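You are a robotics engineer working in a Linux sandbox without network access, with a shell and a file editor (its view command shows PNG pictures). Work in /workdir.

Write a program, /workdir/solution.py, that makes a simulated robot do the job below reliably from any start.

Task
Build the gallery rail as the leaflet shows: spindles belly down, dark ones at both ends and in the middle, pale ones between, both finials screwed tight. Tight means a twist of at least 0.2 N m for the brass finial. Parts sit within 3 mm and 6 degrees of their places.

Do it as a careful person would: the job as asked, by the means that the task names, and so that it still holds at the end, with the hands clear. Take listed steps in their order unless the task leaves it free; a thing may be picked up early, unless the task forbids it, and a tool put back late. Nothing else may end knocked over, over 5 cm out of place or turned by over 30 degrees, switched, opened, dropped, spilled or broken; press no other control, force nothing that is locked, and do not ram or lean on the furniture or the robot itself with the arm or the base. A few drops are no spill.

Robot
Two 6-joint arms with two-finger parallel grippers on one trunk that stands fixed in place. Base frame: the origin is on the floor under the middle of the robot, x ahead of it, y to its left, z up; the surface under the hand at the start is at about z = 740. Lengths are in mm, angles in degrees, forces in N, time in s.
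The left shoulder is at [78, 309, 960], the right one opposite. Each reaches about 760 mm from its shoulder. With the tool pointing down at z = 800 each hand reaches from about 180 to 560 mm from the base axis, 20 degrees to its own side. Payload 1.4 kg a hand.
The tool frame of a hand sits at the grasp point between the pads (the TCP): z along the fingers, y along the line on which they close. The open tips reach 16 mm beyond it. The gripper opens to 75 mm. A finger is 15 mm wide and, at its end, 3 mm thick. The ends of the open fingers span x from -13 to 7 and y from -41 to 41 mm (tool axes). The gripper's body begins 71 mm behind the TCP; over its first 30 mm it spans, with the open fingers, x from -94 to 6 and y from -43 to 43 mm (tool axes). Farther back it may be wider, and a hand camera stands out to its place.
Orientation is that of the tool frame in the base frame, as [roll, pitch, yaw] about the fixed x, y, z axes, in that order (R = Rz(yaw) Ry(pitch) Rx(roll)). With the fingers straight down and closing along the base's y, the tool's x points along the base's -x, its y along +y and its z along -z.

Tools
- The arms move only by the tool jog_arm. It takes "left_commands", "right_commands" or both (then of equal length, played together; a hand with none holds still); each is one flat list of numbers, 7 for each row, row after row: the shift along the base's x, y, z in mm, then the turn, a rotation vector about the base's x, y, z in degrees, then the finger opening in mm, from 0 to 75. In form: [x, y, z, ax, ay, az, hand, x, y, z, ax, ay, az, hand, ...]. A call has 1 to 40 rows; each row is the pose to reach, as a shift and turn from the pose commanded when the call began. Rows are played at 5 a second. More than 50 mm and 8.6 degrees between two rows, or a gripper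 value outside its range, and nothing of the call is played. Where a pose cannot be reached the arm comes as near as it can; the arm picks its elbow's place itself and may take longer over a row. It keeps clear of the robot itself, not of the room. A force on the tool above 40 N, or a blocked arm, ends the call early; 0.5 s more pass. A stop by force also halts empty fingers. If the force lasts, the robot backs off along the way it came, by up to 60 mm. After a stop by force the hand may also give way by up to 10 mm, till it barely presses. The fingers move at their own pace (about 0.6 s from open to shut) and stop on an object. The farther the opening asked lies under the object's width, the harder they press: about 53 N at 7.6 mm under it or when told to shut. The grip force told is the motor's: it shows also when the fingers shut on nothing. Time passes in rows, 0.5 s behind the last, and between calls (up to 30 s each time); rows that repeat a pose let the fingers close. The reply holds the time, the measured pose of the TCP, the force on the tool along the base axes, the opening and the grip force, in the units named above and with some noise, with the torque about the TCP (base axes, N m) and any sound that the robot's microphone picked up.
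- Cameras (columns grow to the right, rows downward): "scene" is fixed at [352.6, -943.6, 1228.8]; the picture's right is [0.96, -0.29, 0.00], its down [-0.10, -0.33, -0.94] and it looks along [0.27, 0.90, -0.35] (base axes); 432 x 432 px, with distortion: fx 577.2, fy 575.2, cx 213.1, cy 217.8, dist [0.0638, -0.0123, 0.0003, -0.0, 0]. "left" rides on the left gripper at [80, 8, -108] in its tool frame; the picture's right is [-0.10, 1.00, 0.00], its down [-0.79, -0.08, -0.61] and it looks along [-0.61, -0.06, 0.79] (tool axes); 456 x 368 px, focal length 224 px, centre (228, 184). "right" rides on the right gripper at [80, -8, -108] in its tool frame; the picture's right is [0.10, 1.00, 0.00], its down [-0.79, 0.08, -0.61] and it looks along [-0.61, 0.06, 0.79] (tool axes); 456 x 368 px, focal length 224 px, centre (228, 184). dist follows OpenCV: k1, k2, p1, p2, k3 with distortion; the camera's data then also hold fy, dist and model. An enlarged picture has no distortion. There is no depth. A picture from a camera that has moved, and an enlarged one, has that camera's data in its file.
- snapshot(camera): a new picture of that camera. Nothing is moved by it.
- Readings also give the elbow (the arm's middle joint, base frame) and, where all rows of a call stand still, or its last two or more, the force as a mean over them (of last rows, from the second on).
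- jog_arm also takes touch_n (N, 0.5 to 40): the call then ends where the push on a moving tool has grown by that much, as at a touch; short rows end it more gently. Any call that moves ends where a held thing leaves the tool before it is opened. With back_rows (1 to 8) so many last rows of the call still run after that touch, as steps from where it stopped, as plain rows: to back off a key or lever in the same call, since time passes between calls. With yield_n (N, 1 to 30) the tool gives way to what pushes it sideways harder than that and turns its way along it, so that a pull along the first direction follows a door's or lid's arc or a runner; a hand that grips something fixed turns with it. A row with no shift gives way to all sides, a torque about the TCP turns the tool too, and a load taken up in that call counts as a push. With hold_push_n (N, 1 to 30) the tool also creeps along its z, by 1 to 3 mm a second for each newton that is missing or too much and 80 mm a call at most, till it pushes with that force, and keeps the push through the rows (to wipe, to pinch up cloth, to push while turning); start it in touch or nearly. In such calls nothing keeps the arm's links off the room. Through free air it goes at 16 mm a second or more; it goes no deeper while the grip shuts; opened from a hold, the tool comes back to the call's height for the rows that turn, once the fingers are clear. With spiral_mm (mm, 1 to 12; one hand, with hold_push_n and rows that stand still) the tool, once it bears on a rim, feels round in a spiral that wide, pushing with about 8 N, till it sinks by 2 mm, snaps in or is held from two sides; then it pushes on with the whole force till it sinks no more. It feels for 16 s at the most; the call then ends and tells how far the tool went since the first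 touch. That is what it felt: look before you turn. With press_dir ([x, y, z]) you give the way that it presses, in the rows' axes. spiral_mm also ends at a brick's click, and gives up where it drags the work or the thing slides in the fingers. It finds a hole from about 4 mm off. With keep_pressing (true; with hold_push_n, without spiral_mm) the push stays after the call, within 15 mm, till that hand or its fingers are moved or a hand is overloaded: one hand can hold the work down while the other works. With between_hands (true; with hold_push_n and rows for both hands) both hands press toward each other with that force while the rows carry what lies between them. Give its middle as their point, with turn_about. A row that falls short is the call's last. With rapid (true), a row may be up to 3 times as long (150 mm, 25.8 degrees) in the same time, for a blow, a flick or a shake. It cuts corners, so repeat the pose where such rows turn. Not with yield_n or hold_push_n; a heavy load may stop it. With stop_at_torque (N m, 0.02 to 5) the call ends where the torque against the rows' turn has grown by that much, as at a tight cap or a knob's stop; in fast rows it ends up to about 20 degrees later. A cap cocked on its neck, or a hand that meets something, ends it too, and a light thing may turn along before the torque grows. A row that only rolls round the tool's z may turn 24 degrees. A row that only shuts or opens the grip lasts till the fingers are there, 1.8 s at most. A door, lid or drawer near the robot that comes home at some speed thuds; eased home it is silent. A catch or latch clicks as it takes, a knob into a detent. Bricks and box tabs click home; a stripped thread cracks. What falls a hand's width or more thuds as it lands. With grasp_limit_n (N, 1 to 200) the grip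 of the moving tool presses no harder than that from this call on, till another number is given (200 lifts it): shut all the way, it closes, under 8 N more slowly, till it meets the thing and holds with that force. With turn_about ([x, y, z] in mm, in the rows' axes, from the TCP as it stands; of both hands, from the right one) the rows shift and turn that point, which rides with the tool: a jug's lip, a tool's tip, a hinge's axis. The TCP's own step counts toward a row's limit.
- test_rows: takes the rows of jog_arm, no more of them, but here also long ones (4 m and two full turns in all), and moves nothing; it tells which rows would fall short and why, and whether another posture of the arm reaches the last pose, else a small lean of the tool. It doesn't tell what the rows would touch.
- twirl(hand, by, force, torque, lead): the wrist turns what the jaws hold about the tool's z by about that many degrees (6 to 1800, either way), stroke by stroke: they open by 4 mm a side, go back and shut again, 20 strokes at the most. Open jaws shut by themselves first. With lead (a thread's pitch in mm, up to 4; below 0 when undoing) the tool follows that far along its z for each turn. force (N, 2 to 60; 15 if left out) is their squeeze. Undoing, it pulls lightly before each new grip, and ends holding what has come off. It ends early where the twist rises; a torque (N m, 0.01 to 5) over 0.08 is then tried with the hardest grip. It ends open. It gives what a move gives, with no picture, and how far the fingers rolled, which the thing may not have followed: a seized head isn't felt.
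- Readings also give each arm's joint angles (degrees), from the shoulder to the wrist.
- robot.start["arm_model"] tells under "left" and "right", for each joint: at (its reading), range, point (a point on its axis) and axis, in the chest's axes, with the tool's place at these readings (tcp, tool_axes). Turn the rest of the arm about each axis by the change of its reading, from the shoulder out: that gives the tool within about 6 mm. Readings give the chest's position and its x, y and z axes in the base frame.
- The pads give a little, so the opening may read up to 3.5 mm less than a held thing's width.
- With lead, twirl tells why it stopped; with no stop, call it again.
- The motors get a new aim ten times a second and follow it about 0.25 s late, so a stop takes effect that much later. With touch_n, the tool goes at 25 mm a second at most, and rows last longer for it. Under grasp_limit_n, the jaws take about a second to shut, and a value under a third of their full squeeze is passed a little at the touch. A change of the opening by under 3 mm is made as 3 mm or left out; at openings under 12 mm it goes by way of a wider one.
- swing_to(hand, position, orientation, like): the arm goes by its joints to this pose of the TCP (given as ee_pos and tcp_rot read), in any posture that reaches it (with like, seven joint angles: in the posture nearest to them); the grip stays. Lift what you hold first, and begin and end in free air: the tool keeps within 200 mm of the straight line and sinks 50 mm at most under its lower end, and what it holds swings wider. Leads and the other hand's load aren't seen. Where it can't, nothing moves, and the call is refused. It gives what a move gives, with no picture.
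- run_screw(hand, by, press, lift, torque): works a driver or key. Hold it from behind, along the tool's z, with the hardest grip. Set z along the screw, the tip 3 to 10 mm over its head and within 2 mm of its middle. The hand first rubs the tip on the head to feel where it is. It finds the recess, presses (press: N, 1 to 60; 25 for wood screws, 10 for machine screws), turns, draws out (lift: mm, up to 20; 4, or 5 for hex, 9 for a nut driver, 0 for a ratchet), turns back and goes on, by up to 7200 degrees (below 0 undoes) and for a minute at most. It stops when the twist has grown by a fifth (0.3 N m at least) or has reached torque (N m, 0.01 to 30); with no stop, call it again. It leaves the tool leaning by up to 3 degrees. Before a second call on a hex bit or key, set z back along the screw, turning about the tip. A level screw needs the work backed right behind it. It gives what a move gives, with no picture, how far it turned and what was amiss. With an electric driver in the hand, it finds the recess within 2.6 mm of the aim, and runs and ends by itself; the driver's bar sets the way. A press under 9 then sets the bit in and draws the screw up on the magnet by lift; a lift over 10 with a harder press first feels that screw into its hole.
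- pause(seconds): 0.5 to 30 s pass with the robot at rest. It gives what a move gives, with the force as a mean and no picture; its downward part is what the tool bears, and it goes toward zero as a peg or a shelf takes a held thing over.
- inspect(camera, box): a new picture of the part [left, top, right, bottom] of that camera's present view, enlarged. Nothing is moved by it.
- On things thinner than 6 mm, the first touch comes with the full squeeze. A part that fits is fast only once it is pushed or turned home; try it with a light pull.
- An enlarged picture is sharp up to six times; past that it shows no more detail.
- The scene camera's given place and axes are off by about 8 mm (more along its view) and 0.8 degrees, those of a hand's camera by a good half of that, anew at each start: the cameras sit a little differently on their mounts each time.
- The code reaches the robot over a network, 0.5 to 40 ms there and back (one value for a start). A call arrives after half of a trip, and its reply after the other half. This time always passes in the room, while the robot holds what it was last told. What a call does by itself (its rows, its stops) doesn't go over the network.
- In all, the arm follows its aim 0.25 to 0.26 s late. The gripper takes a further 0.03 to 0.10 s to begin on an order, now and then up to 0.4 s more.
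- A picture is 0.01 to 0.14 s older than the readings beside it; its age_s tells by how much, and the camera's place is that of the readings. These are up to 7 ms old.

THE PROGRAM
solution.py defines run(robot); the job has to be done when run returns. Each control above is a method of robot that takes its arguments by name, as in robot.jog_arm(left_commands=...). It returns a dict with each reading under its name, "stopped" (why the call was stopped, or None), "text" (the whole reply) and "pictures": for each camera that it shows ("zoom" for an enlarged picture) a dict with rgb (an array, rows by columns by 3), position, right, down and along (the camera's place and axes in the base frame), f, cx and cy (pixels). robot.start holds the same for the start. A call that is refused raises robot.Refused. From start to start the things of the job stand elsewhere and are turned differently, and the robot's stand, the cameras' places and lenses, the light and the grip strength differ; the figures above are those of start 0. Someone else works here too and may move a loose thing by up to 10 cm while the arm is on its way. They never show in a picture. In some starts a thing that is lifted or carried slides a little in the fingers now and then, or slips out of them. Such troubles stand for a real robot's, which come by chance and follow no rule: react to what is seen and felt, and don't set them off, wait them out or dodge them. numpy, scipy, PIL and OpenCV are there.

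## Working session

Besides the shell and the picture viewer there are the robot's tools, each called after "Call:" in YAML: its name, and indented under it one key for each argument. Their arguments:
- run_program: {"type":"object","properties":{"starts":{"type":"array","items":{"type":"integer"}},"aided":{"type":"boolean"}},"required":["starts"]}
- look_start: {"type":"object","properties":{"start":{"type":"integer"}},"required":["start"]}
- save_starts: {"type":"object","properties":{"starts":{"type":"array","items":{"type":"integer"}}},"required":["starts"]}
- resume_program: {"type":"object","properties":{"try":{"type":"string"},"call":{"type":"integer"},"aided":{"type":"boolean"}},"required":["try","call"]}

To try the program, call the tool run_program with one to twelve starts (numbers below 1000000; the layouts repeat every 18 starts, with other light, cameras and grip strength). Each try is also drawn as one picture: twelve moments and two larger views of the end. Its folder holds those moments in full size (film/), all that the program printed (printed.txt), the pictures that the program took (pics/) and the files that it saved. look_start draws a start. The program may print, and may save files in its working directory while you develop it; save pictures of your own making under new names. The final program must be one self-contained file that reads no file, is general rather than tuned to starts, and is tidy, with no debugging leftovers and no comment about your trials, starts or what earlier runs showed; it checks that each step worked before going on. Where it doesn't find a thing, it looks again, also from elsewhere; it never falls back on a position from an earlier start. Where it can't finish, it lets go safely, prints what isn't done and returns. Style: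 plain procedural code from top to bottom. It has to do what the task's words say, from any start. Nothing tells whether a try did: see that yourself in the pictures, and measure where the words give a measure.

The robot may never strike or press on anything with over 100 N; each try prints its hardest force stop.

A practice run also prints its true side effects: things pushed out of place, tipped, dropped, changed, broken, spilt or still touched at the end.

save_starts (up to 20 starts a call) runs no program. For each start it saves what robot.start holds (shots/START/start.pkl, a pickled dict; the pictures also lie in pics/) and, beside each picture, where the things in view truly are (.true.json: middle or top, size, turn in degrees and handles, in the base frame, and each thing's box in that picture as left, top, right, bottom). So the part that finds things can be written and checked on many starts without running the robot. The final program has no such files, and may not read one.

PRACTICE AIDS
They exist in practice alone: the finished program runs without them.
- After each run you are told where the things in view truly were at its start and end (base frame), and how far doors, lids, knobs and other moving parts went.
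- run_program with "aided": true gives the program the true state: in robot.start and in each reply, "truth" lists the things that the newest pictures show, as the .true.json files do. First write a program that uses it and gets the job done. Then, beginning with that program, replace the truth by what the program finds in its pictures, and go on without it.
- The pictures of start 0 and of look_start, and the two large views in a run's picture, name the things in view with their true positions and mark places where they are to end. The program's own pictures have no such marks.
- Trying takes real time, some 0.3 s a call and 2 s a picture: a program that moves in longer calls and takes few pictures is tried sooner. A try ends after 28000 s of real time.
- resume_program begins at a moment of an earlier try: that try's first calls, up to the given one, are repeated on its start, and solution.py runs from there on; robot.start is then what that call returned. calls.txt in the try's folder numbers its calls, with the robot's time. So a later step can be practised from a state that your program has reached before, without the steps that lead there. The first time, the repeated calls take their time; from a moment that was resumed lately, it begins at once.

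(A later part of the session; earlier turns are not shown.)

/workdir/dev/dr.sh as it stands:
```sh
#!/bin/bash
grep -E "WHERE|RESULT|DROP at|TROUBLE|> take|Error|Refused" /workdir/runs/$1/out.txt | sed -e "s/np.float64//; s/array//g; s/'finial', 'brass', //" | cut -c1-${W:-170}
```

Call:
run_program:
  starts: [96,104,19,27,29,42,57,64]

```text
start 96: the program ran to its end; ended at 1317 s after 1017 calls; force stops 0; side effects: none; picture: runs/052_start96/film.png
truly, at the start (base frame, mm): bottom rail middle [552.0, -20.0, 798.0], turned -85.0 degrees; top rail middle [437.0, 10.0, 747.0], turned -100.0 degrees; end post middle [315.0, 289.0, 775.0], turned 29.0 degrees; end post middle [774.0, -261.0, 775.0], turned -41.0 degrees; dark spindle middle [467.0, 308.0, 797.0], turned -92.0 degrees; pale spindle middle [511.0, 307.0, 797.0], turned -92.0 degrees; pale spindle middle [535.0, -316.0, 797.0], turned -88.0 degrees; dark spindle middle [491.0, -317.0, 797.0], turned -88.0 degrees; dark spindle middle [555.0, 306.0, 797.0], turned -92.0 degrees; pale spindle middle [447.0, -319.0, 797.0], turned -88.0 degrees; pale spindle middle [599.0, 304.0, 797.0], turned -92.0 degrees; dark spindle middle [579.0, -314.0, 797.0], turned -88.0 degrees; brass finial middle [478.0, 390.0, 753.0], turned 48.0 degrees; brass finial middle [519.0, -445.0, 757.0], turned -61.0 degrees; spindle block middle [533.0, 306.0, 751.0], turned -92.0 degrees; spindle block middle [513.0, -317.0, 751.0], turned -88.0 degrees
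truly, at the end (base frame, mm): bottom rail middle [439.0, -2.0, 798.0], turned -91.0 degrees; top rail middle [356.0, 14.0, 747.0], turned -91.0 degrees; end post middle [442.0, 213.0, 795.0], turned 53.0 degrees; end post middle [436.0, -216.0, 795.0], turned -54.0 degrees; dark spindle middle [441.0, 165.0, 795.0], turned -107.0 degrees; pale spindle middle [441.0, 117.0, 795.0], turned -122.0 degrees; pale spindle middle [534.0, -316.0, 797.0], turned -88.0 degrees; dark spindle middle [490.0, -317.0, 797.0], turned -88.0 degrees; dark spindle middle [439.0, 22.0, 795.0], turned -122.0 degrees; pale spindle middle [460.0, -254.0, 748.0], turned -108.0 degrees; pale spindle middle [440.0, 70.0, 795.0], turned -124.0 degrees; dark spindle middle [578.0, -314.0, 797.0], turned -88.0 degrees; brass finial middle [478.0, 390.0, 753.0], turned 48.0 degrees; brass finial middle [519.0, -445.0, 757.0], turned -61.0 degrees; spindle block middle [512.0, -317.0, 751.0], turned -88.0 degrees; spindle block middle [531.0, 307.0, 751.0], turned -91.0 degrees
Looking again: a post slipped out of the right hand.
Looking again: a spindle slipped out of the right hand.
Looking again: a spindle can't be gripped where it is.
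Looking again: a spindle can't be gripped where it is.
Looking again: a spindle can't be gripped where it is.
Looking again: a spindle can't be gripped where it is.
Looking again: a spindle can't be gripped where it is.
Looking again: a spindle can't be gripped where it is.
Looking again: a spindle can't be gripped where it is.
Looking again: a spindle can't be gripped where it is.
Looking again: a spindle can't be gripped where it is.
Looking again: a spindle can't be gripped where it is.
Not done: 4 spindle(s) not set, 1 top rail not set, 2 finial(s) not set.

start 104: the program ran to its end; ended at 1203 s after 1126 calls; force stops 0; side effects: none; picture: runs/052_start104/film.png
truly, at the start (base frame, mm): bottom rail middle [567.0, -82.0, 798.0], turned -88.0 degrees; top rail middle [429.0, -80.0, 747.0], turned -85.0 degrees; end post middle [500.0, 103.0, 775.0], turned 178.0 degrees; end post middle [268.0, -395.0, 775.0], turned -167.0 degrees; dark spindle middle [440.0, 205.0, 797.0], turned -92.0 degrees; pale spindle middle [484.0, 204.0, 797.0], turned -92.0 degrees; pale spindle middle [590.0, -388.0, 797.0], turned -87.0 degrees; dark spindle middle [546.0, -390.0, 797.0], turned -87.0 degrees; dark spindle middle [528.0, 202.0, 797.0], turned -92.0 degrees; pale spindle middle [502.0, -392.0, 797.0], turned -87.0 degrees; pale spindle middle [572.0, 201.0, 797.0], turned -92.0 degrees; dark spindle middle [634.0, -386.0, 797.0], turned -87.0 degrees; brass finial middle [400.0, 311.0, 753.0], turned 95.0 degrees; brass finial middle [581.0, -525.0, 757.0], turned -52.0 degrees; spindle block middle [506.0, 203.0, 751.0], turned -92.0 degrees; spindle block middle [568.0, -389.0, 751.0], turned -87.0 degrees
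truly, at the end (base frame, mm): bottom rail middle [433.0, -111.0, 798.0], turned -90.0 degrees; top rail middle [433.0, -112.0, 837.0], turned -90.0 degrees; end post middle [433.0, 104.0, 795.0], turned 172.0 degrees; end post middle [434.0, -327.0, 795.0], turned 68.0 degrees; dark spindle middle [433.0, 56.0, 795.0], turned -107.0 degrees; pale spindle middle [433.0, 8.0, 795.0], turned -122.0 degrees; pale spindle middle [434.0, -183.0, 795.0], turned -58.0 degrees; dark spindle middle [434.0, -278.0, 795.0], turned -74.0 degrees; dark spindle middle [433.0, -88.0, 795.0], turned -106.0 degrees; pale spindle middle [434.0, -230.0, 795.0], turned -58.0 degrees; pale spindle middle [433.0, -40.0, 795.0], turned -106.0 degrees; dark spindle middle [433.0, -135.0, 795.0], turned -59.0 degrees; brass finial middle [433.0, 104.0, 867.0], turned 150.0 degrees; brass finial middle [434.0, -326.0, 867.0], turned -22.0 degrees; spindle block middle [565.0, -389.0, 751.0], turned -87.0 degrees; spindle block middle [504.0, 203.0, 751.0], turned -92.0 degrees
Looking again: a post slipped out of the right hand.
Looking again: a spindle slipped out of the left hand.
Looking again: a spindle slipped out of the left hand.
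The gallery rail is built, and both finials are tight.

start 19: the program ran to its end; ended at 1705 s after 1476 calls; force stops 0; side effects: none; picture: runs/052_start19/film.png
truly, at the start (base frame, mm): bottom rail middle [528.0, 9.0, 798.0], turned -82.0 degrees; top rail middle [410.0, 25.0, 747.0], turned -95.0 degrees; end post middle [407.0, 294.0, 775.0], turned 152.0 degrees; end post middle [622.0, -198.0, 775.0], turned -121.0 degrees; dark spindle middle [526.0, 349.0, 797.0], turned -94.0 degrees; pale spindle middle [570.0, 346.0, 797.0], turned -94.0 degrees; pale spindle middle [482.0, -292.0, 797.0], turned -89.0 degrees; dark spindle middle [438.0, -293.0, 797.0], turned -89.0 degrees; dark spindle middle [614.0, 343.0, 797.0], turned -94.0 degrees; pale spindle middle [394.0, -294.0, 797.0], turned -89.0 degrees; pale spindle middle [658.0, 340.0, 797.0], turned -94.0 degrees; dark spindle middle [526.0, -292.0, 797.0], turned -89.0 degrees; brass finial middle [444.0, 372.0, 753.0], turned 116.0 degrees; brass finial middle [539.0, -417.0, 753.0], turned 56.0 degrees; spindle block middle [460.0, -293.0, 751.0], turned -89.0 degrees; spindle block middle [592.0, 345.0, 751.0], turned -94.0 degrees
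truly, at the end (base frame, mm): bottom rail middle [428.0, 14.0, 798.0], turned -90.0 degrees; top rail middle [427.0, 15.0, 837.0], turned -90.0 degrees; end post middle [428.0, 230.0, 795.0], turned 145.0 degrees; end post middle [428.0, -200.0, 795.0], turned 140.0 degrees; dark spindle middle [427.0, 182.0, 795.0], turned -109.0 degrees; pale spindle middle [428.0, 134.0, 795.0], turned -124.0 degrees; pale spindle middle [428.0, -57.0, 795.0], turned -59.0 degrees; dark spindle middle [428.0, -153.0, 795.0], turned -75.0 degrees; dark spindle middle [428.0, 38.0, 795.0], turned -124.0 degrees; pale spindle middle [428.0, -105.0, 795.0], turned 52.0 degrees; pale spindle middle [428.0, 86.0, 795.0], turned -124.0 degrees; dark spindle middle [427.0, -9.0, 795.0], turned -74.0 degrees; brass finial middle [427.0, 229.0, 867.0], turned 165.0 degrees; brass finial middle [428.0, -201.0, 867.0], turned 180.0 degrees; spindle block middle [458.0, -293.0, 751.0], turned -89.0 degrees; spindle block middle [589.0, 345.0, 751.0], turned -94.0 degrees
Looking again: a post slipped out of the right hand.
Looking again: a post isn't where it was.
Looking again: a spindle slipped out of the right hand.
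Looking again: a spindle isn't where it was.
Looking again: the gallery isn't as it was built.
Looking again: a spindle slipped out of the right hand.
The gallery rail is built, and both finials are tight.

start 27: the program ran to its end; ended at 1625 s after 1328 calls; force stops 0; side effects: none; picture: runs/052_start27/film.png
truly, at the start (base frame, mm): bottom rail middle [591.0, -51.0, 798.0], turned -97.0 degrees; top rail middle [444.0, -3.0, 747.0], turned -82.0 degrees; end post middle [548.0, 352.0, 775.0], turned -149.0 degrees; end post middle [422.0, -321.0, 775.0], turned -66.0 degrees; dark spindle middle [388.0, 288.0, 797.0], turned -90.0 degrees; pale spindle middle [432.0, 288.0, 797.0], turned -90.0 degrees; pale spindle middle [557.0, -383.0, 797.0], turned -91.0 degrees; dark spindle middle [513.0, -382.0, 797.0], turned -91.0 degrees; dark spindle middle [476.0, 287.0, 797.0], turned -90.0 degrees; pale spindle middle [469.0, -381.0, 797.0], turned -91.0 degrees; pale spindle middle [520.0, 287.0, 797.0], turned -90.0 degrees; dark spindle middle [601.0, -384.0, 797.0], turned -91.0 degrees; brass finial middle [364.0, 346.0, 757.0], turned -92.0 degrees; brass finial middle [371.0, -456.0, 757.0], turned -123.0 degrees; spindle block middle [454.0, 287.0, 751.0], turned -90.0 degrees; spindle block middle [535.0, -382.0, 751.0], turned -91.0 degrees
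truly, at the end (base frame, mm): bottom rail middle [436.0, -10.0, 798.0], turned -90.0 degrees; top rail middle [353.0, 3.0, 747.0], turned -90.0 degrees; end post middle [439.0, 204.0, 795.0], turned -174.0 degrees; end post middle [435.0, -225.0, 795.0], turned -175.0 degrees; dark spindle middle [437.0, 157.0, 795.0], turned -105.0 degrees; pale spindle middle [436.0, -130.0, 795.0], turned -123.0 degrees; dark spindle middle [436.0, -177.0, 795.0], turned -62.0 degrees; dark spindle middle [437.0, 13.0, 795.0], turned -120.0 degrees; pale spindle middle [485.0, -373.0, 771.0], turned 170.0 degrees; pale spindle middle [437.0, 61.0, 795.0], turned -120.0 degrees; dark spindle middle [437.0, -34.0, 795.0], turned -46.0 degrees; brass finial middle [364.0, 346.0, 757.0], turned -92.0 degrees; brass finial middle [371.0, -456.0, 757.0], turned -123.0 degrees; spindle block middle [452.0, 288.0, 751.0], turned -90.0 degrees; spindle block middle [531.0, -382.0, 751.0], turned -91.0 degrees
Looking again: a post slipped out of the right hand.
Looking again: a spindle slipped out of the right hand.
Looking again: a spindle slipped out of the right hand.
Looking again: a spindle is missing.
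Looking again: a spindle is missing.
Looking again: a spindle is missing.
Looking again: a spindle is missing.
Looking again: a spindle is missing.
Looking again: a spindle is missing.
Looking again: a spindle is missing.
Looking again: a spindle is missing.
Looking again: a spindle is missing.
Not done: 1 spindle(s) not set, 1 top rail not set, 2 finial(s) not set.

start 29: the program ran to its end; ended at 1050 s after 732 calls; force stops 0; side effects: none; picture: runs/052_start29/film.png
truly, at the start (base frame, mm): bottom rail middle [538.0, 24.0, 798.0], turned -86.0 degrees; top rail middle [402.0, 0.0, 747.0], turned -97.0 degrees; end post middle [286.0, 433.0, 775.0], turned -43.0 degrees; end post middle [640.0, -233.0, 775.0], turned 41.0 degrees; dark spindle middle [464.0, 310.0, 797.0], turned -90.0 degrees; pale spindle middle [508.0, 310.0, 797.0], turned -90.0 degrees; pale spindle middle [519.0, -297.0, 797.0], turned -95.0 degrees; dark spindle middle [475.0, -293.0, 797.0], turned -95.0 degrees; dark spindle middle [552.0, 310.0, 797.0], turned -90.0 degrees; pale spindle middle [431.0, -288.0, 797.0], turned -95.0 degrees; pale spindle middle [596.0, 310.0, 797.0], turned -90.0 degrees; dark spindle middle [562.0, -301.0, 797.0], turned -95.0 degrees; brass finial middle [498.0, 423.0, 753.0], turned 69.0 degrees; brass finial middle [567.0, -410.0, 753.0], turned 152.0 degrees; spindle block middle [530.0, 310.0, 751.0], turned -90.0 degrees; spindle block middle [497.0, -295.0, 751.0], turned -95.0 degrees
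truly, at the end (base frame, mm): bottom rail middle [427.0, -2.0, 798.0], turned -90.0 degrees; top rail middle [340.0, -3.0, 747.0], turned -90.0 degrees; end post middle [249.0, -17.0, 751.0], turned 167.0 degrees; end post middle [640.0, -233.0, 775.0], turned 41.0 degrees; dark spindle middle [464.0, 310.0, 797.0], turned -90.0 degrees; pale spindle middle [508.0, 310.0, 797.0], turned -90.0 degrees; pale spindle middle [519.0, -297.0, 797.0], turned -95.0 degrees; dark spindle middle [475.0, -293.0, 797.0], turned -95.0 degrees; dark spindle middle [552.0, 310.0, 797.0], turned -90.0 degrees; pale spindle middle [431.0, -288.0, 797.0], turned -95.0 degrees; pale spindle middle [596.0, 310.0, 797.0], turned -90.0 degrees; dark spindle middle [562.0, -301.0, 797.0], turned -95.0 degrees; brass finial middle [498.0, 423.0, 753.0], turned 69.0 degrees; brass finial middle [567.0, -410.0, 753.0], turned 152.0 degrees; spindle block middle [497.0, -295.0, 751.0], turned -95.0 degrees; spindle block middle [530.0, 310.0, 751.0], turned -90.0 degrees
Looking again: a post slipped out of the left hand.
Looking again: the post in the left hand can't be made out.
Looking again: the post in the left hand can't be made out.
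Looking again: the post in the left hand can't be made out.
Looking again: the post in the left hand can't be made out.
Looking again: the post in the left hand can't be made out.
Looking again: the post in the left hand can't be made out.
Looking again: the post in the left hand can't be made out.
Looking again: the post in the left hand can't be made out.
Looking again: the post in the left hand can't be made out.
Looking again: the post in the left hand can't be made out.
Looking again: the post in the left hand can't be made out.
Not done: 2 post(s) not set, 8 spindle(s) not set, 1 top rail not set, 2 finial(s) not set.

start 42: the program ran to its end; ended at 1645 s after 1369 calls; force stops 0; side effects: none; picture: runs/052_start42/film.png
truly, at the start (base frame, mm): bottom rail middle [552.0, -20.0, 798.0], turned -85.0 degrees; top rail middle [437.0, 10.0, 747.0], turned -100.0 degrees; end post middle [315.0, 289.0, 775.0], turned 29.0 degrees; end post middle [774.0, -261.0, 775.0], turned -41.0 degrees; dark spindle middle [467.0, 308.0, 797.0], turned -92.0 degrees; pale spindle middle [511.0, 307.0, 797.0], turned -92.0 degrees; pale spindle middle [535.0, -316.0, 797.0], turned -88.0 degrees; dark spindle middle [491.0, -317.0, 797.0], turned -88.0 degrees; dark spindle middle [555.0, 306.0, 797.0], turned -92.0 degrees; pale spindle middle [447.0, -319.0, 797.0], turned -88.0 degrees; pale spindle middle [599.0, 304.0, 797.0], turned -92.0 degrees; dark spindle middle [579.0, -314.0, 797.0], turned -88.0 degrees; brass finial middle [478.0, 390.0, 753.0], turned 48.0 degrees; brass finial middle [519.0, -445.0, 757.0], turned -61.0 degrees; spindle block middle [513.0, -317.0, 751.0], turned -88.0 degrees; spindle block middle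 [533.0, 306.0, 751.0], turned -92.0 degrees
truly, at the end (base frame, mm): bottom rail middle [441.0, -1.0, 798.0], turned -90.0 degrees; top rail middle [355.0, 13.0, 747.0], turned -91.0 degrees; end post middle [441.0, 214.0, 795.0], turned 53.0 degrees; end post middle [440.0, -216.0, 795.0], turned -98.0 degrees; dark spindle middle [441.0, 166.0, 795.0], turned -107.0 degrees; pale spindle middle [441.0, 118.0, 795.0], turned -122.0 degrees; dark spindle middle [442.0, -175.0, 798.0], turned -79.0 degrees; dark spindle middle [441.0, 23.0, 795.0], turned -122.0 degrees; pale spindle middle [440.0, -121.0, 795.0], turned -58.0 degrees; pale spindle middle [441.0, 71.0, 795.0], turned -123.0 degrees; dark spindle middle [441.0, -25.0, 795.0], turned -57.0 degrees; brass finial middle [478.0, 390.0, 753.0], turned 48.0 degrees; brass finial middle [519.0, -445.0, 757.0], turned -61.0 degrees; spindle block middle [511.0, -317.0, 751.0], turned -88.0 degrees; spindle block middle [532.0, 306.0, 751.0], turned -92.0 degrees
Looking again: a post slipped out of the right hand.
Looking again: a spindle slipped out of the right hand.
Looking again: a spindle slipped out of the right hand.
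Looking again: a spindle is missing.
Looking again: a spindle is missing.
Looking again: a spindle is missing.
Looking again: a spindle is missing.
Looking again: a spindle is missing.
Looking again: a spindle is missing.
Looking again: a spindle is missing.
Looking again: a spindle is missing.
Looking again: a spindle is missing.
Not done: 1 spindle(s) not set, 1 top rail not set, 2 finial(s) not set.

start 57: the program ran to its end; ended at 1518 s after 1347 calls; force stops 0; side effects: none; picture: runs/052_start57/film.png
truly, at the start (base frame, mm): bottom rail middle [563.0, -80.0, 798.0], turned -92.0 degrees; top rail middle [461.0, -74.0, 747.0], turned -91.0 degrees; end post middle [347.0, 120.0, 775.0], turned 148.0 degrees; end post middle [628.0, -301.0, 775.0], turned -129.0 degrees; dark spindle middle [466.0, 235.0, 797.0], turned -92.0 degrees; pale spindle middle [510.0, 234.0, 797.0], turned -92.0 degrees; pale spindle middle [507.0, -417.0, 797.0], turned -105.0 degrees; dark spindle middle [464.0, -406.0, 797.0], turned -105.0 degrees; dark spindle middle [554.0, 232.0, 797.0], turned -92.0 degrees; pale spindle middle [422.0, -395.0, 797.0], turned -105.0 degrees; pale spindle middle [598.0, 231.0, 797.0], turned -92.0 degrees; dark spindle middle [549.0, -429.0, 797.0], turned -105.0 degrees; brass finial middle [580.0, 343.0, 757.0], turned -111.0 degrees; brass finial middle [405.0, -521.0, 757.0], turned -111.0 degrees; spindle block middle [486.0, -412.0, 751.0], turned -105.0 degrees; spindle block middle [532.0, 233.0, 751.0], turned -92.0 degrees
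truly, at the end (base frame, mm): bottom rail middle [435.0, -67.0, 798.0], turned -89.0 degrees; top rail middle [435.0, -68.0, 837.0], turned -89.0 degrees; end post middle [431.0, 148.0, 795.0], turned 85.0 degrees; end post middle [439.0, -282.0, 795.0], turned -128.0 degrees; dark spindle middle [432.0, 100.0, 795.0], turned -106.0 degrees; pale spindle middle [433.0, 52.0, 795.0], turned -106.0 degrees; pale spindle middle [436.0, -139.0, 795.0], turned -75.0 degrees; dark spindle middle [438.0, -234.0, 795.0], turned -19.0 degrees; dark spindle middle [435.0, -43.0, 795.0], turned -136.0 degrees; pale spindle middle [437.0, -187.0, 795.0], turned -75.0 degrees; pale spindle middle [434.0, 4.0, 795.0], turned -122.0 degrees; dark spindle middle [435.0, -91.0, 795.0], turned -60.0 degrees; brass finial middle [431.0, 148.0, 867.0], turned -126.0 degrees; brass finial middle [439.0, -282.0, 867.0], turned -81.0 degrees; spindle block middle [484.0, -411.0, 751.0], turned -105.0 degrees; spindle block middle [529.0, 233.0, 751.0], turned -92.0 degrees
Looking again: a post slipped out of the left hand.
Looking again: a post isn't where it was.
Looking again: a spindle slipped out of the right hand.
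Looking again: a spindle slipped out of the right hand.
Looking again: the gallery isn't as it was built.
The gallery rail is built, and both finials are tight.

start 64: the program ran to its end; ended at 1885 s after 1463 calls; force stops 0; side effects: none; picture: runs/052_start64/film.png
truly, at the start (base frame, mm): bottom rail middle [572.0, 119.0, 798.0], turned -95.0 degrees; top rail middle [417.0, 97.0, 747.0], turned -95.0 degrees; end post middle [658.0, 475.0, 775.0], turned -123.0 degrees; end post middle [602.0, -350.0, 775.0], turned -3.0 degrees; dark spindle middle [369.0, 414.0, 797.0], turned -87.0 degrees; pale spindle middle [413.0, 417.0, 797.0], turned -87.0 degrees; pale spindle middle [441.0, -211.0, 797.0], turned -82.0 degrees; dark spindle middle [398.0, -217.0, 797.0], turned -82.0 degrees; dark spindle middle [457.0, 419.0, 797.0], turned -87.0 degrees; pale spindle middle [354.0, -223.0, 797.0], turned -82.0 degrees; pale spindle middle [501.0, 422.0, 797.0], turned -87.0 degrees; dark spindle middle [485.0, -204.0, 797.0], turned -82.0 degrees; brass finial middle [492.0, 485.0, 753.0], turned 19.0 degrees; brass finial middle [450.0, -323.0, 757.0], turned -99.0 degrees; spindle block middle [420.0, -214.0, 751.0], turned -82.0 degrees; spindle block middle [435.0, 418.0, 751.0], turned -87.0 degrees
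truly, at the end (base frame, mm): bottom rail middle [445.0, 95.0, 798.0], turned -89.0 degrees; top rail middle [364.0, 95.0, 747.0], turned -89.0 degrees; end post middle [443.0, 310.0, 795.0], turned -112.0 degrees; end post middle [449.0, -121.0, 795.0], turned -157.0 degrees; dark spindle middle [443.0, 262.0, 795.0], turned -102.0 degrees; pale spindle middle [444.0, 214.0, 795.0], turned -117.0 degrees; pale spindle middle [446.0, 23.0, 795.0], turned -52.0 degrees; dark spindle middle [448.0, -73.0, 795.0], turned -67.0 degrees; dark spindle middle [445.0, 118.0, 795.0], turned -131.0 degrees; pale spindle middle [447.0, -24.0, 795.0], turned -67.0 degrees; pale spindle middle [444.0, 167.0, 795.0], turned -63.0 degrees; dark spindle middle [387.0, -441.0, 748.0], turned -66.0 degrees; brass finial middle [492.0, 485.0, 753.0], turned 19.0 degrees; brass finial middle [450.0, -323.0, 757.0], turned -99.0 degrees; spindle block middle [434.0, 418.0, 751.0], turned -87.0 degrees; spindle block middle [418.0, -214.0, 751.0], turned -82.0 degrees
Looking again: a post slipped out of the right hand.
Looking again: a spindle slipped out of the left hand.
Looking again: the place for a spindle can't be made out.
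Looking again: the place for a spindle can't be made out.
Looking again: the place for a spindle can't be made out.
Looking again: the place for a spindle can't be made out.
Looking again: the place for a spindle can't be made out.
Looking again: a spindle slipped out of the right hand.
Looking again: a spindle isn't where it was.
Looking again: the right hand missed a spindle.
Looking again: the place for a spindle can't be made out.
Looking again: the place for a spindle can't be made out.
Not done: 1 spindle(s) not set, 1 top rail not set, 2 finial(s) not set.
```

```bash
cd /workdir; for s in 29 64; do echo == $s; grep -E "PLAN|DROP|TROUBLE|> take|sight foot|fit_load|fit sight" runs/052_start$s/out.txt | sed -e "s/np.float64//; s/array//g" | cut -c1-150 | awk '/DROP/{p=1} p' | grep -v "fit sight.*share \(0.[789]\|1.0\)" | head -$([ $s = 29 ] && echo 22 || echo 0); done; grep -n -E "DROP|TROUBLE|> take" runs/052_start64/out.txt | sed -e "s/np.float64//; s/array//g" | cut -c1-170
```

```text
== 29
[  163 c128 v66] DROP at post [365.95 313.44 924.66]
[  168 c131 v66] TROUBLE a post slipped out of the left hand @ check_loads < set_in < fit_part < fit_part < build < run
[  227 c178 v94] > take ('left', 'post', 'red', '[320.9 271.1 758.7] yaw 50 pitch -25', '->', '[422.7 215.5 816. ] yaw -15 pitch 65', (10.9))
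[  263 c200 v98]     fit fit_load post v96 share 0.29 n 80 moved [-3.88  0.6  -2.16] turn [ 0.46  1.49 -0.01]
[  263 c200 v98]     fit fit_load post v96 share 0.30 n 82 moved [-3.93  0.72 -1.73] turn [ 0.59  1.47 -0.02]
[  263 c200 v98] TROUBLE the post in the left hand can't be made out @ fit_load < sight < set_in < set_in < fit_part
[  339 c251 v128]     fit fit_load post v126 share 0.28 n 74 moved [-4.08  0.8  -2.06] turn [ 0.51 -0.45 -0.  ]
[  339 c251 v128]     fit fit_load post v126 share 0.26 n 74 moved [15.09 -4.41  3.11] turn [ -3.46 -12.92  -0.07]
[  339 c251 v128] TROUBLE the post in the left hand can't be made out @ fit_load < sight < set_in < set_in < fit_part
[  413 c302 v158]     fit fit_load post v156 share 0.29 n 75 moved [-2.7   1.43 -1.89] turn [ 0.25 -0.5  -0.  ]
[  413 c302 v158]     fit fit_load post v156 share 0.28 n 79 moved [14.97 -4.54  3.71] turn [ -3.87 -13.94  -0.08]
[  413 c302 v158] TROUBLE the post in the left hand can't be made out @ fit_load < sight < set_in < set_in < fit_part
[  488 c353 v188]     fit fit_load post v186 share 0.21 n 57 moved [-4.57  0.58 -2.98] turn [ 1.14  3.01 -0.  ]
[  488 c353 v188]     fit fit_load post v186 share 0.26 n 72 moved [13.19 -4.25  2.96] turn [ -3.47 -12.14  -0.07]
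[  488 c353 v188] TROUBLE the post in the left hand can't be made out @ fit_load < sight < set_in < set_in < fit_part
[  565 c404 v218]     fit fit_load post v216 share 0.27 n 73 moved [-2.08  0.13 -1.88] turn [-0.05 -2.54 -0.  ]
[  565 c404 v218]     fit fit_load post v216 share 0.28 n 77 moved [15.08 -4.82  3.53] turn [ -4.01 -13.67  -0.1 ]
[  565 c404 v218] TROUBLE the post in the left hand can't be made out @ fit_load < sight < set_in < set_in < fit_part
[  639 c455 v248]     fit fit_load post v246 share 0.30 n 79 moved [-3.81  0.03 -2.49] turn [-0.35 -0.84 -0.  ]
[  639 c455 v248]     fit fit_load post v246 share 0.25 n 70 moved [14.44 -4.7   3.17] turn [ -3.91 -13.2   -0.12]
[  639 c455 v248] TROUBLE the post in the left hand can't be made out @ fit_load < sight < set_in < set_in < fit_part
[  715 c506 v278]     fit fit_load post v276 share 0.27 n 76 moved [-3.93  0.06 -3.26] turn [0.77 3.56 0.03]
== 64
41:[  147 c114 v64] > take ('left', 'post', 'red', '[642.8 472.6 796. ] yaw 0 pitch 43', '->', '[430.5 307.4 816. ] yaw 0 pitch 43', (8.7))
69:[  200 c173 v72] > take ('right', 'post', 'red', '[ 584.  -352.1  796. ] yaw 0 pitch 25', '->', '[ 432.5 -122.6  816. ] yaw 30 pitch 25', (3.3))
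75:[  220 c188 v74] DROP at post [ 394.82 -140.72  923.24]
79:[  226 c191 v74] TROUBLE a post slipped out of the right hand @ check_loads < set_in < fit_part < fit_part < build < run
108:[  285 c238 v102] > take ('left', 'post', 'red', '[ 311.2 -163.3  759. ] yaw -178 pitch -10', '->', '[239.5 538.2 759. ] yaw -60 pitch -10', (23.8))
116:[  346 c267 v104] > take ('left', 'post', 'red', '[240.8 539.  758.4] yaw 120 pitch -30', '->', '[ 426.8 -118.2  816. ] yaw -45 pitch 60', (13.2))
144:[  417 c339 v112] > take ('left', 'spindle', 'red', '[352.9 412.3 827. ] yaw 15 pitch 15', '->', '[426.1 259.4 825. ] yaw 0 pitch 15', (0.9))
171:[  490 c422 v120] > take ('left', 'spindle', 'tan', '[397.4 416.  827. ] yaw 15 pitch 15', '->', '[426.8 211.7 825. ] yaw -15 pitch 15', (0.9))
198:[  537 c474 v128] > take ('left', 'spindle', 'red', '[441.2 417.9 827. ] yaw 15 pitch 15', '->', '[428.1 116.1 825. ] yaw -30 pitch 15', (1.3))
225:[  590 c530 v136] > take ('left', 'spindle', 'tan', '[485.1 420.7 827. ] yaw 15 pitch 15', '->', '[427.4 163.9 825. ] yaw -15 pitch 15', (1.0))
231:[  610 c548 v138] DROP at spindle [448.35 275.27 945.64]
235:[  615 c551 v138] TROUBLE a spindle slipped out of the left hand @ check_loads < set_in < fit_part < fit_part < build < run
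270:[  676 c598 v166] > take ('left', 'spindle', 'tan', '[509.5 259.4 758.5] yaw -10 pitch -0', '->', '[291.9 557.8 758.5] yaw 50 pitch 0', (15.2))
278:[  731 c628 v168] > take ('left', 'spindle', 'tan', '[307.3 571.  759. ] yaw 42 pitch -15', '->', '[417.8 162.2 825. ] yaw 15 pitch 75', (20.9))
287:[  762 c654 v172] TROUBLE the place for a spindle can't be made out @ sight < set_in < set_in < fit_part < fit_part
321:[  840 c705 v202] TROUBLE the place for a spindle can't be made out @ sight < set_in < set_in < fit_part < fit_part
356:[  921 c757 v232] TROUBLE the place for a spindle can't be made out @ sight < set_in < set_in < fit_part < fit_part
391:[ 1001 c809 v262] TROUBLE the place for a spindle can't be made out @ sight < set_in < set_in < fit_part < fit_part
426:[ 1081 c862 v292] TROUBLE the place for a spindle can't be made out @ sight < set_in < set_in < fit_part < fit_part
479:[ 1194 c953 v326] > take ('right', 'spindle', 'tan', '[ 335.3 -224.1  827. ] yaw 15 pitch 15', '->', '[429.2 -27.2 825. ] yaw 30 pitch 15', (1.1))
506:[ 1244 c1003 v334] > take ('right', 'spindle', 'red', '[ 380.7 -220.2  827. ] yaw 15 pitch 15', '->', '[429.7 -75.  825. ] yaw 30 pitch 15', (0.8))
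533:[ 1310 c1079 v342] > take ('right', 'spindle', 'tan', '[ 424.  -213.4  827. ] yaw 15 pitch 15', '->', '[428.7  20.5 825. ] yaw 45 pitch 15', (1.4))
562:[ 1375 c1152 v350] > take ('right', 'spindle', 'red', '[ 467.1 -207.5  827. ] yaw 15 pitch 25', '->', '[428.1  68.3 825. ] yaw 45 pitch 25', (3.2))
568:[ 1395 c1169 v352] DROP at spindle [472.9  -20.34 945.36]
572:[ 1400 c1172 v352] TROUBLE a spindle slipped out of the right hand @ check_loads < set_in < fit_part < fit_part < build < run
609:[ 1461 c1219 v380] > take ('right', 'spindle', 'red', '[518.1  51.3 758.2] yaw 80 pitch 45', '->', '[288.5  41.2 758.2] yaw 65 pitch 45', (11.4))
612:[ 1500 c1224 v382] TROUBLE a spindle isn't where it was @ look_again < take < set_aside < bring < fit_part
649:[ 1563 c1272 v410] > take ('right', 'spindle', 'red', '[517.7  51.1 758.7] yaw 80 pitch 40', '->', '[288.5  41.2 758.7] yaw 65 pitch 40', (11.6))
655:[ 1615 c1293 v412] TROUBLE the right hand missed a spindle @ take < set_aside < bring < fit_part < fit_part
692:[ 1679 c1340 v440] > take ('right', 'spindle', 'red', '[527.9  74.4 759.1] yaw 62 pitch 35', '->', '[ 351.  -475.   759.1] yaw -30 pitch 35', (25.7))
700:[ 1754 c1374 v442] > take ('right', 'spindle', 'red', '[ 353.5 -476.6  759. ] yaw -30 pitch -15', '->', '[418.   66.4 825. ] yaw 15 pitch 75', (12.6))
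708:[ 1779 c1395 v446] TROUBLE the place for a spindle can't be made out @ sight < set_in < set_in < fit_part < fit_part
746:[ 1857 c1446 v476] TROUBLE the place for a spindle can't be made out @ sight < set_in < set_in < fit_part < fit_part
```

```bash
cd /workdir; ls; wc -l src/*.py; cat dev/build.sh
```

```text
dev
out
out.txt
pics
runs
shots
solution.py
src
src_bak_036
src_bak_041
src_bak_050
start0
    89 src/00_head.py
   140 src/10_geom.py
   241 src/20_edges.py
   196 src/30_motion.py
   296 src/40_calib.py
   354 src/50_find.py
   239 src/60_plan.py
   428 src/70_skills.py
   108 src/75_top.py
   101 src/80_screw.py
   101 src/90_main.py
  2293 total
#!/bin/bash
cd /workdir
if [ -n "$1" ]; then cat src/*.py dev/hook.py "$@" > solution.py; else cat src/*.py > solution.py; fi
python3 -c "compile(open('solution.py').read(),'s','exec')"
```

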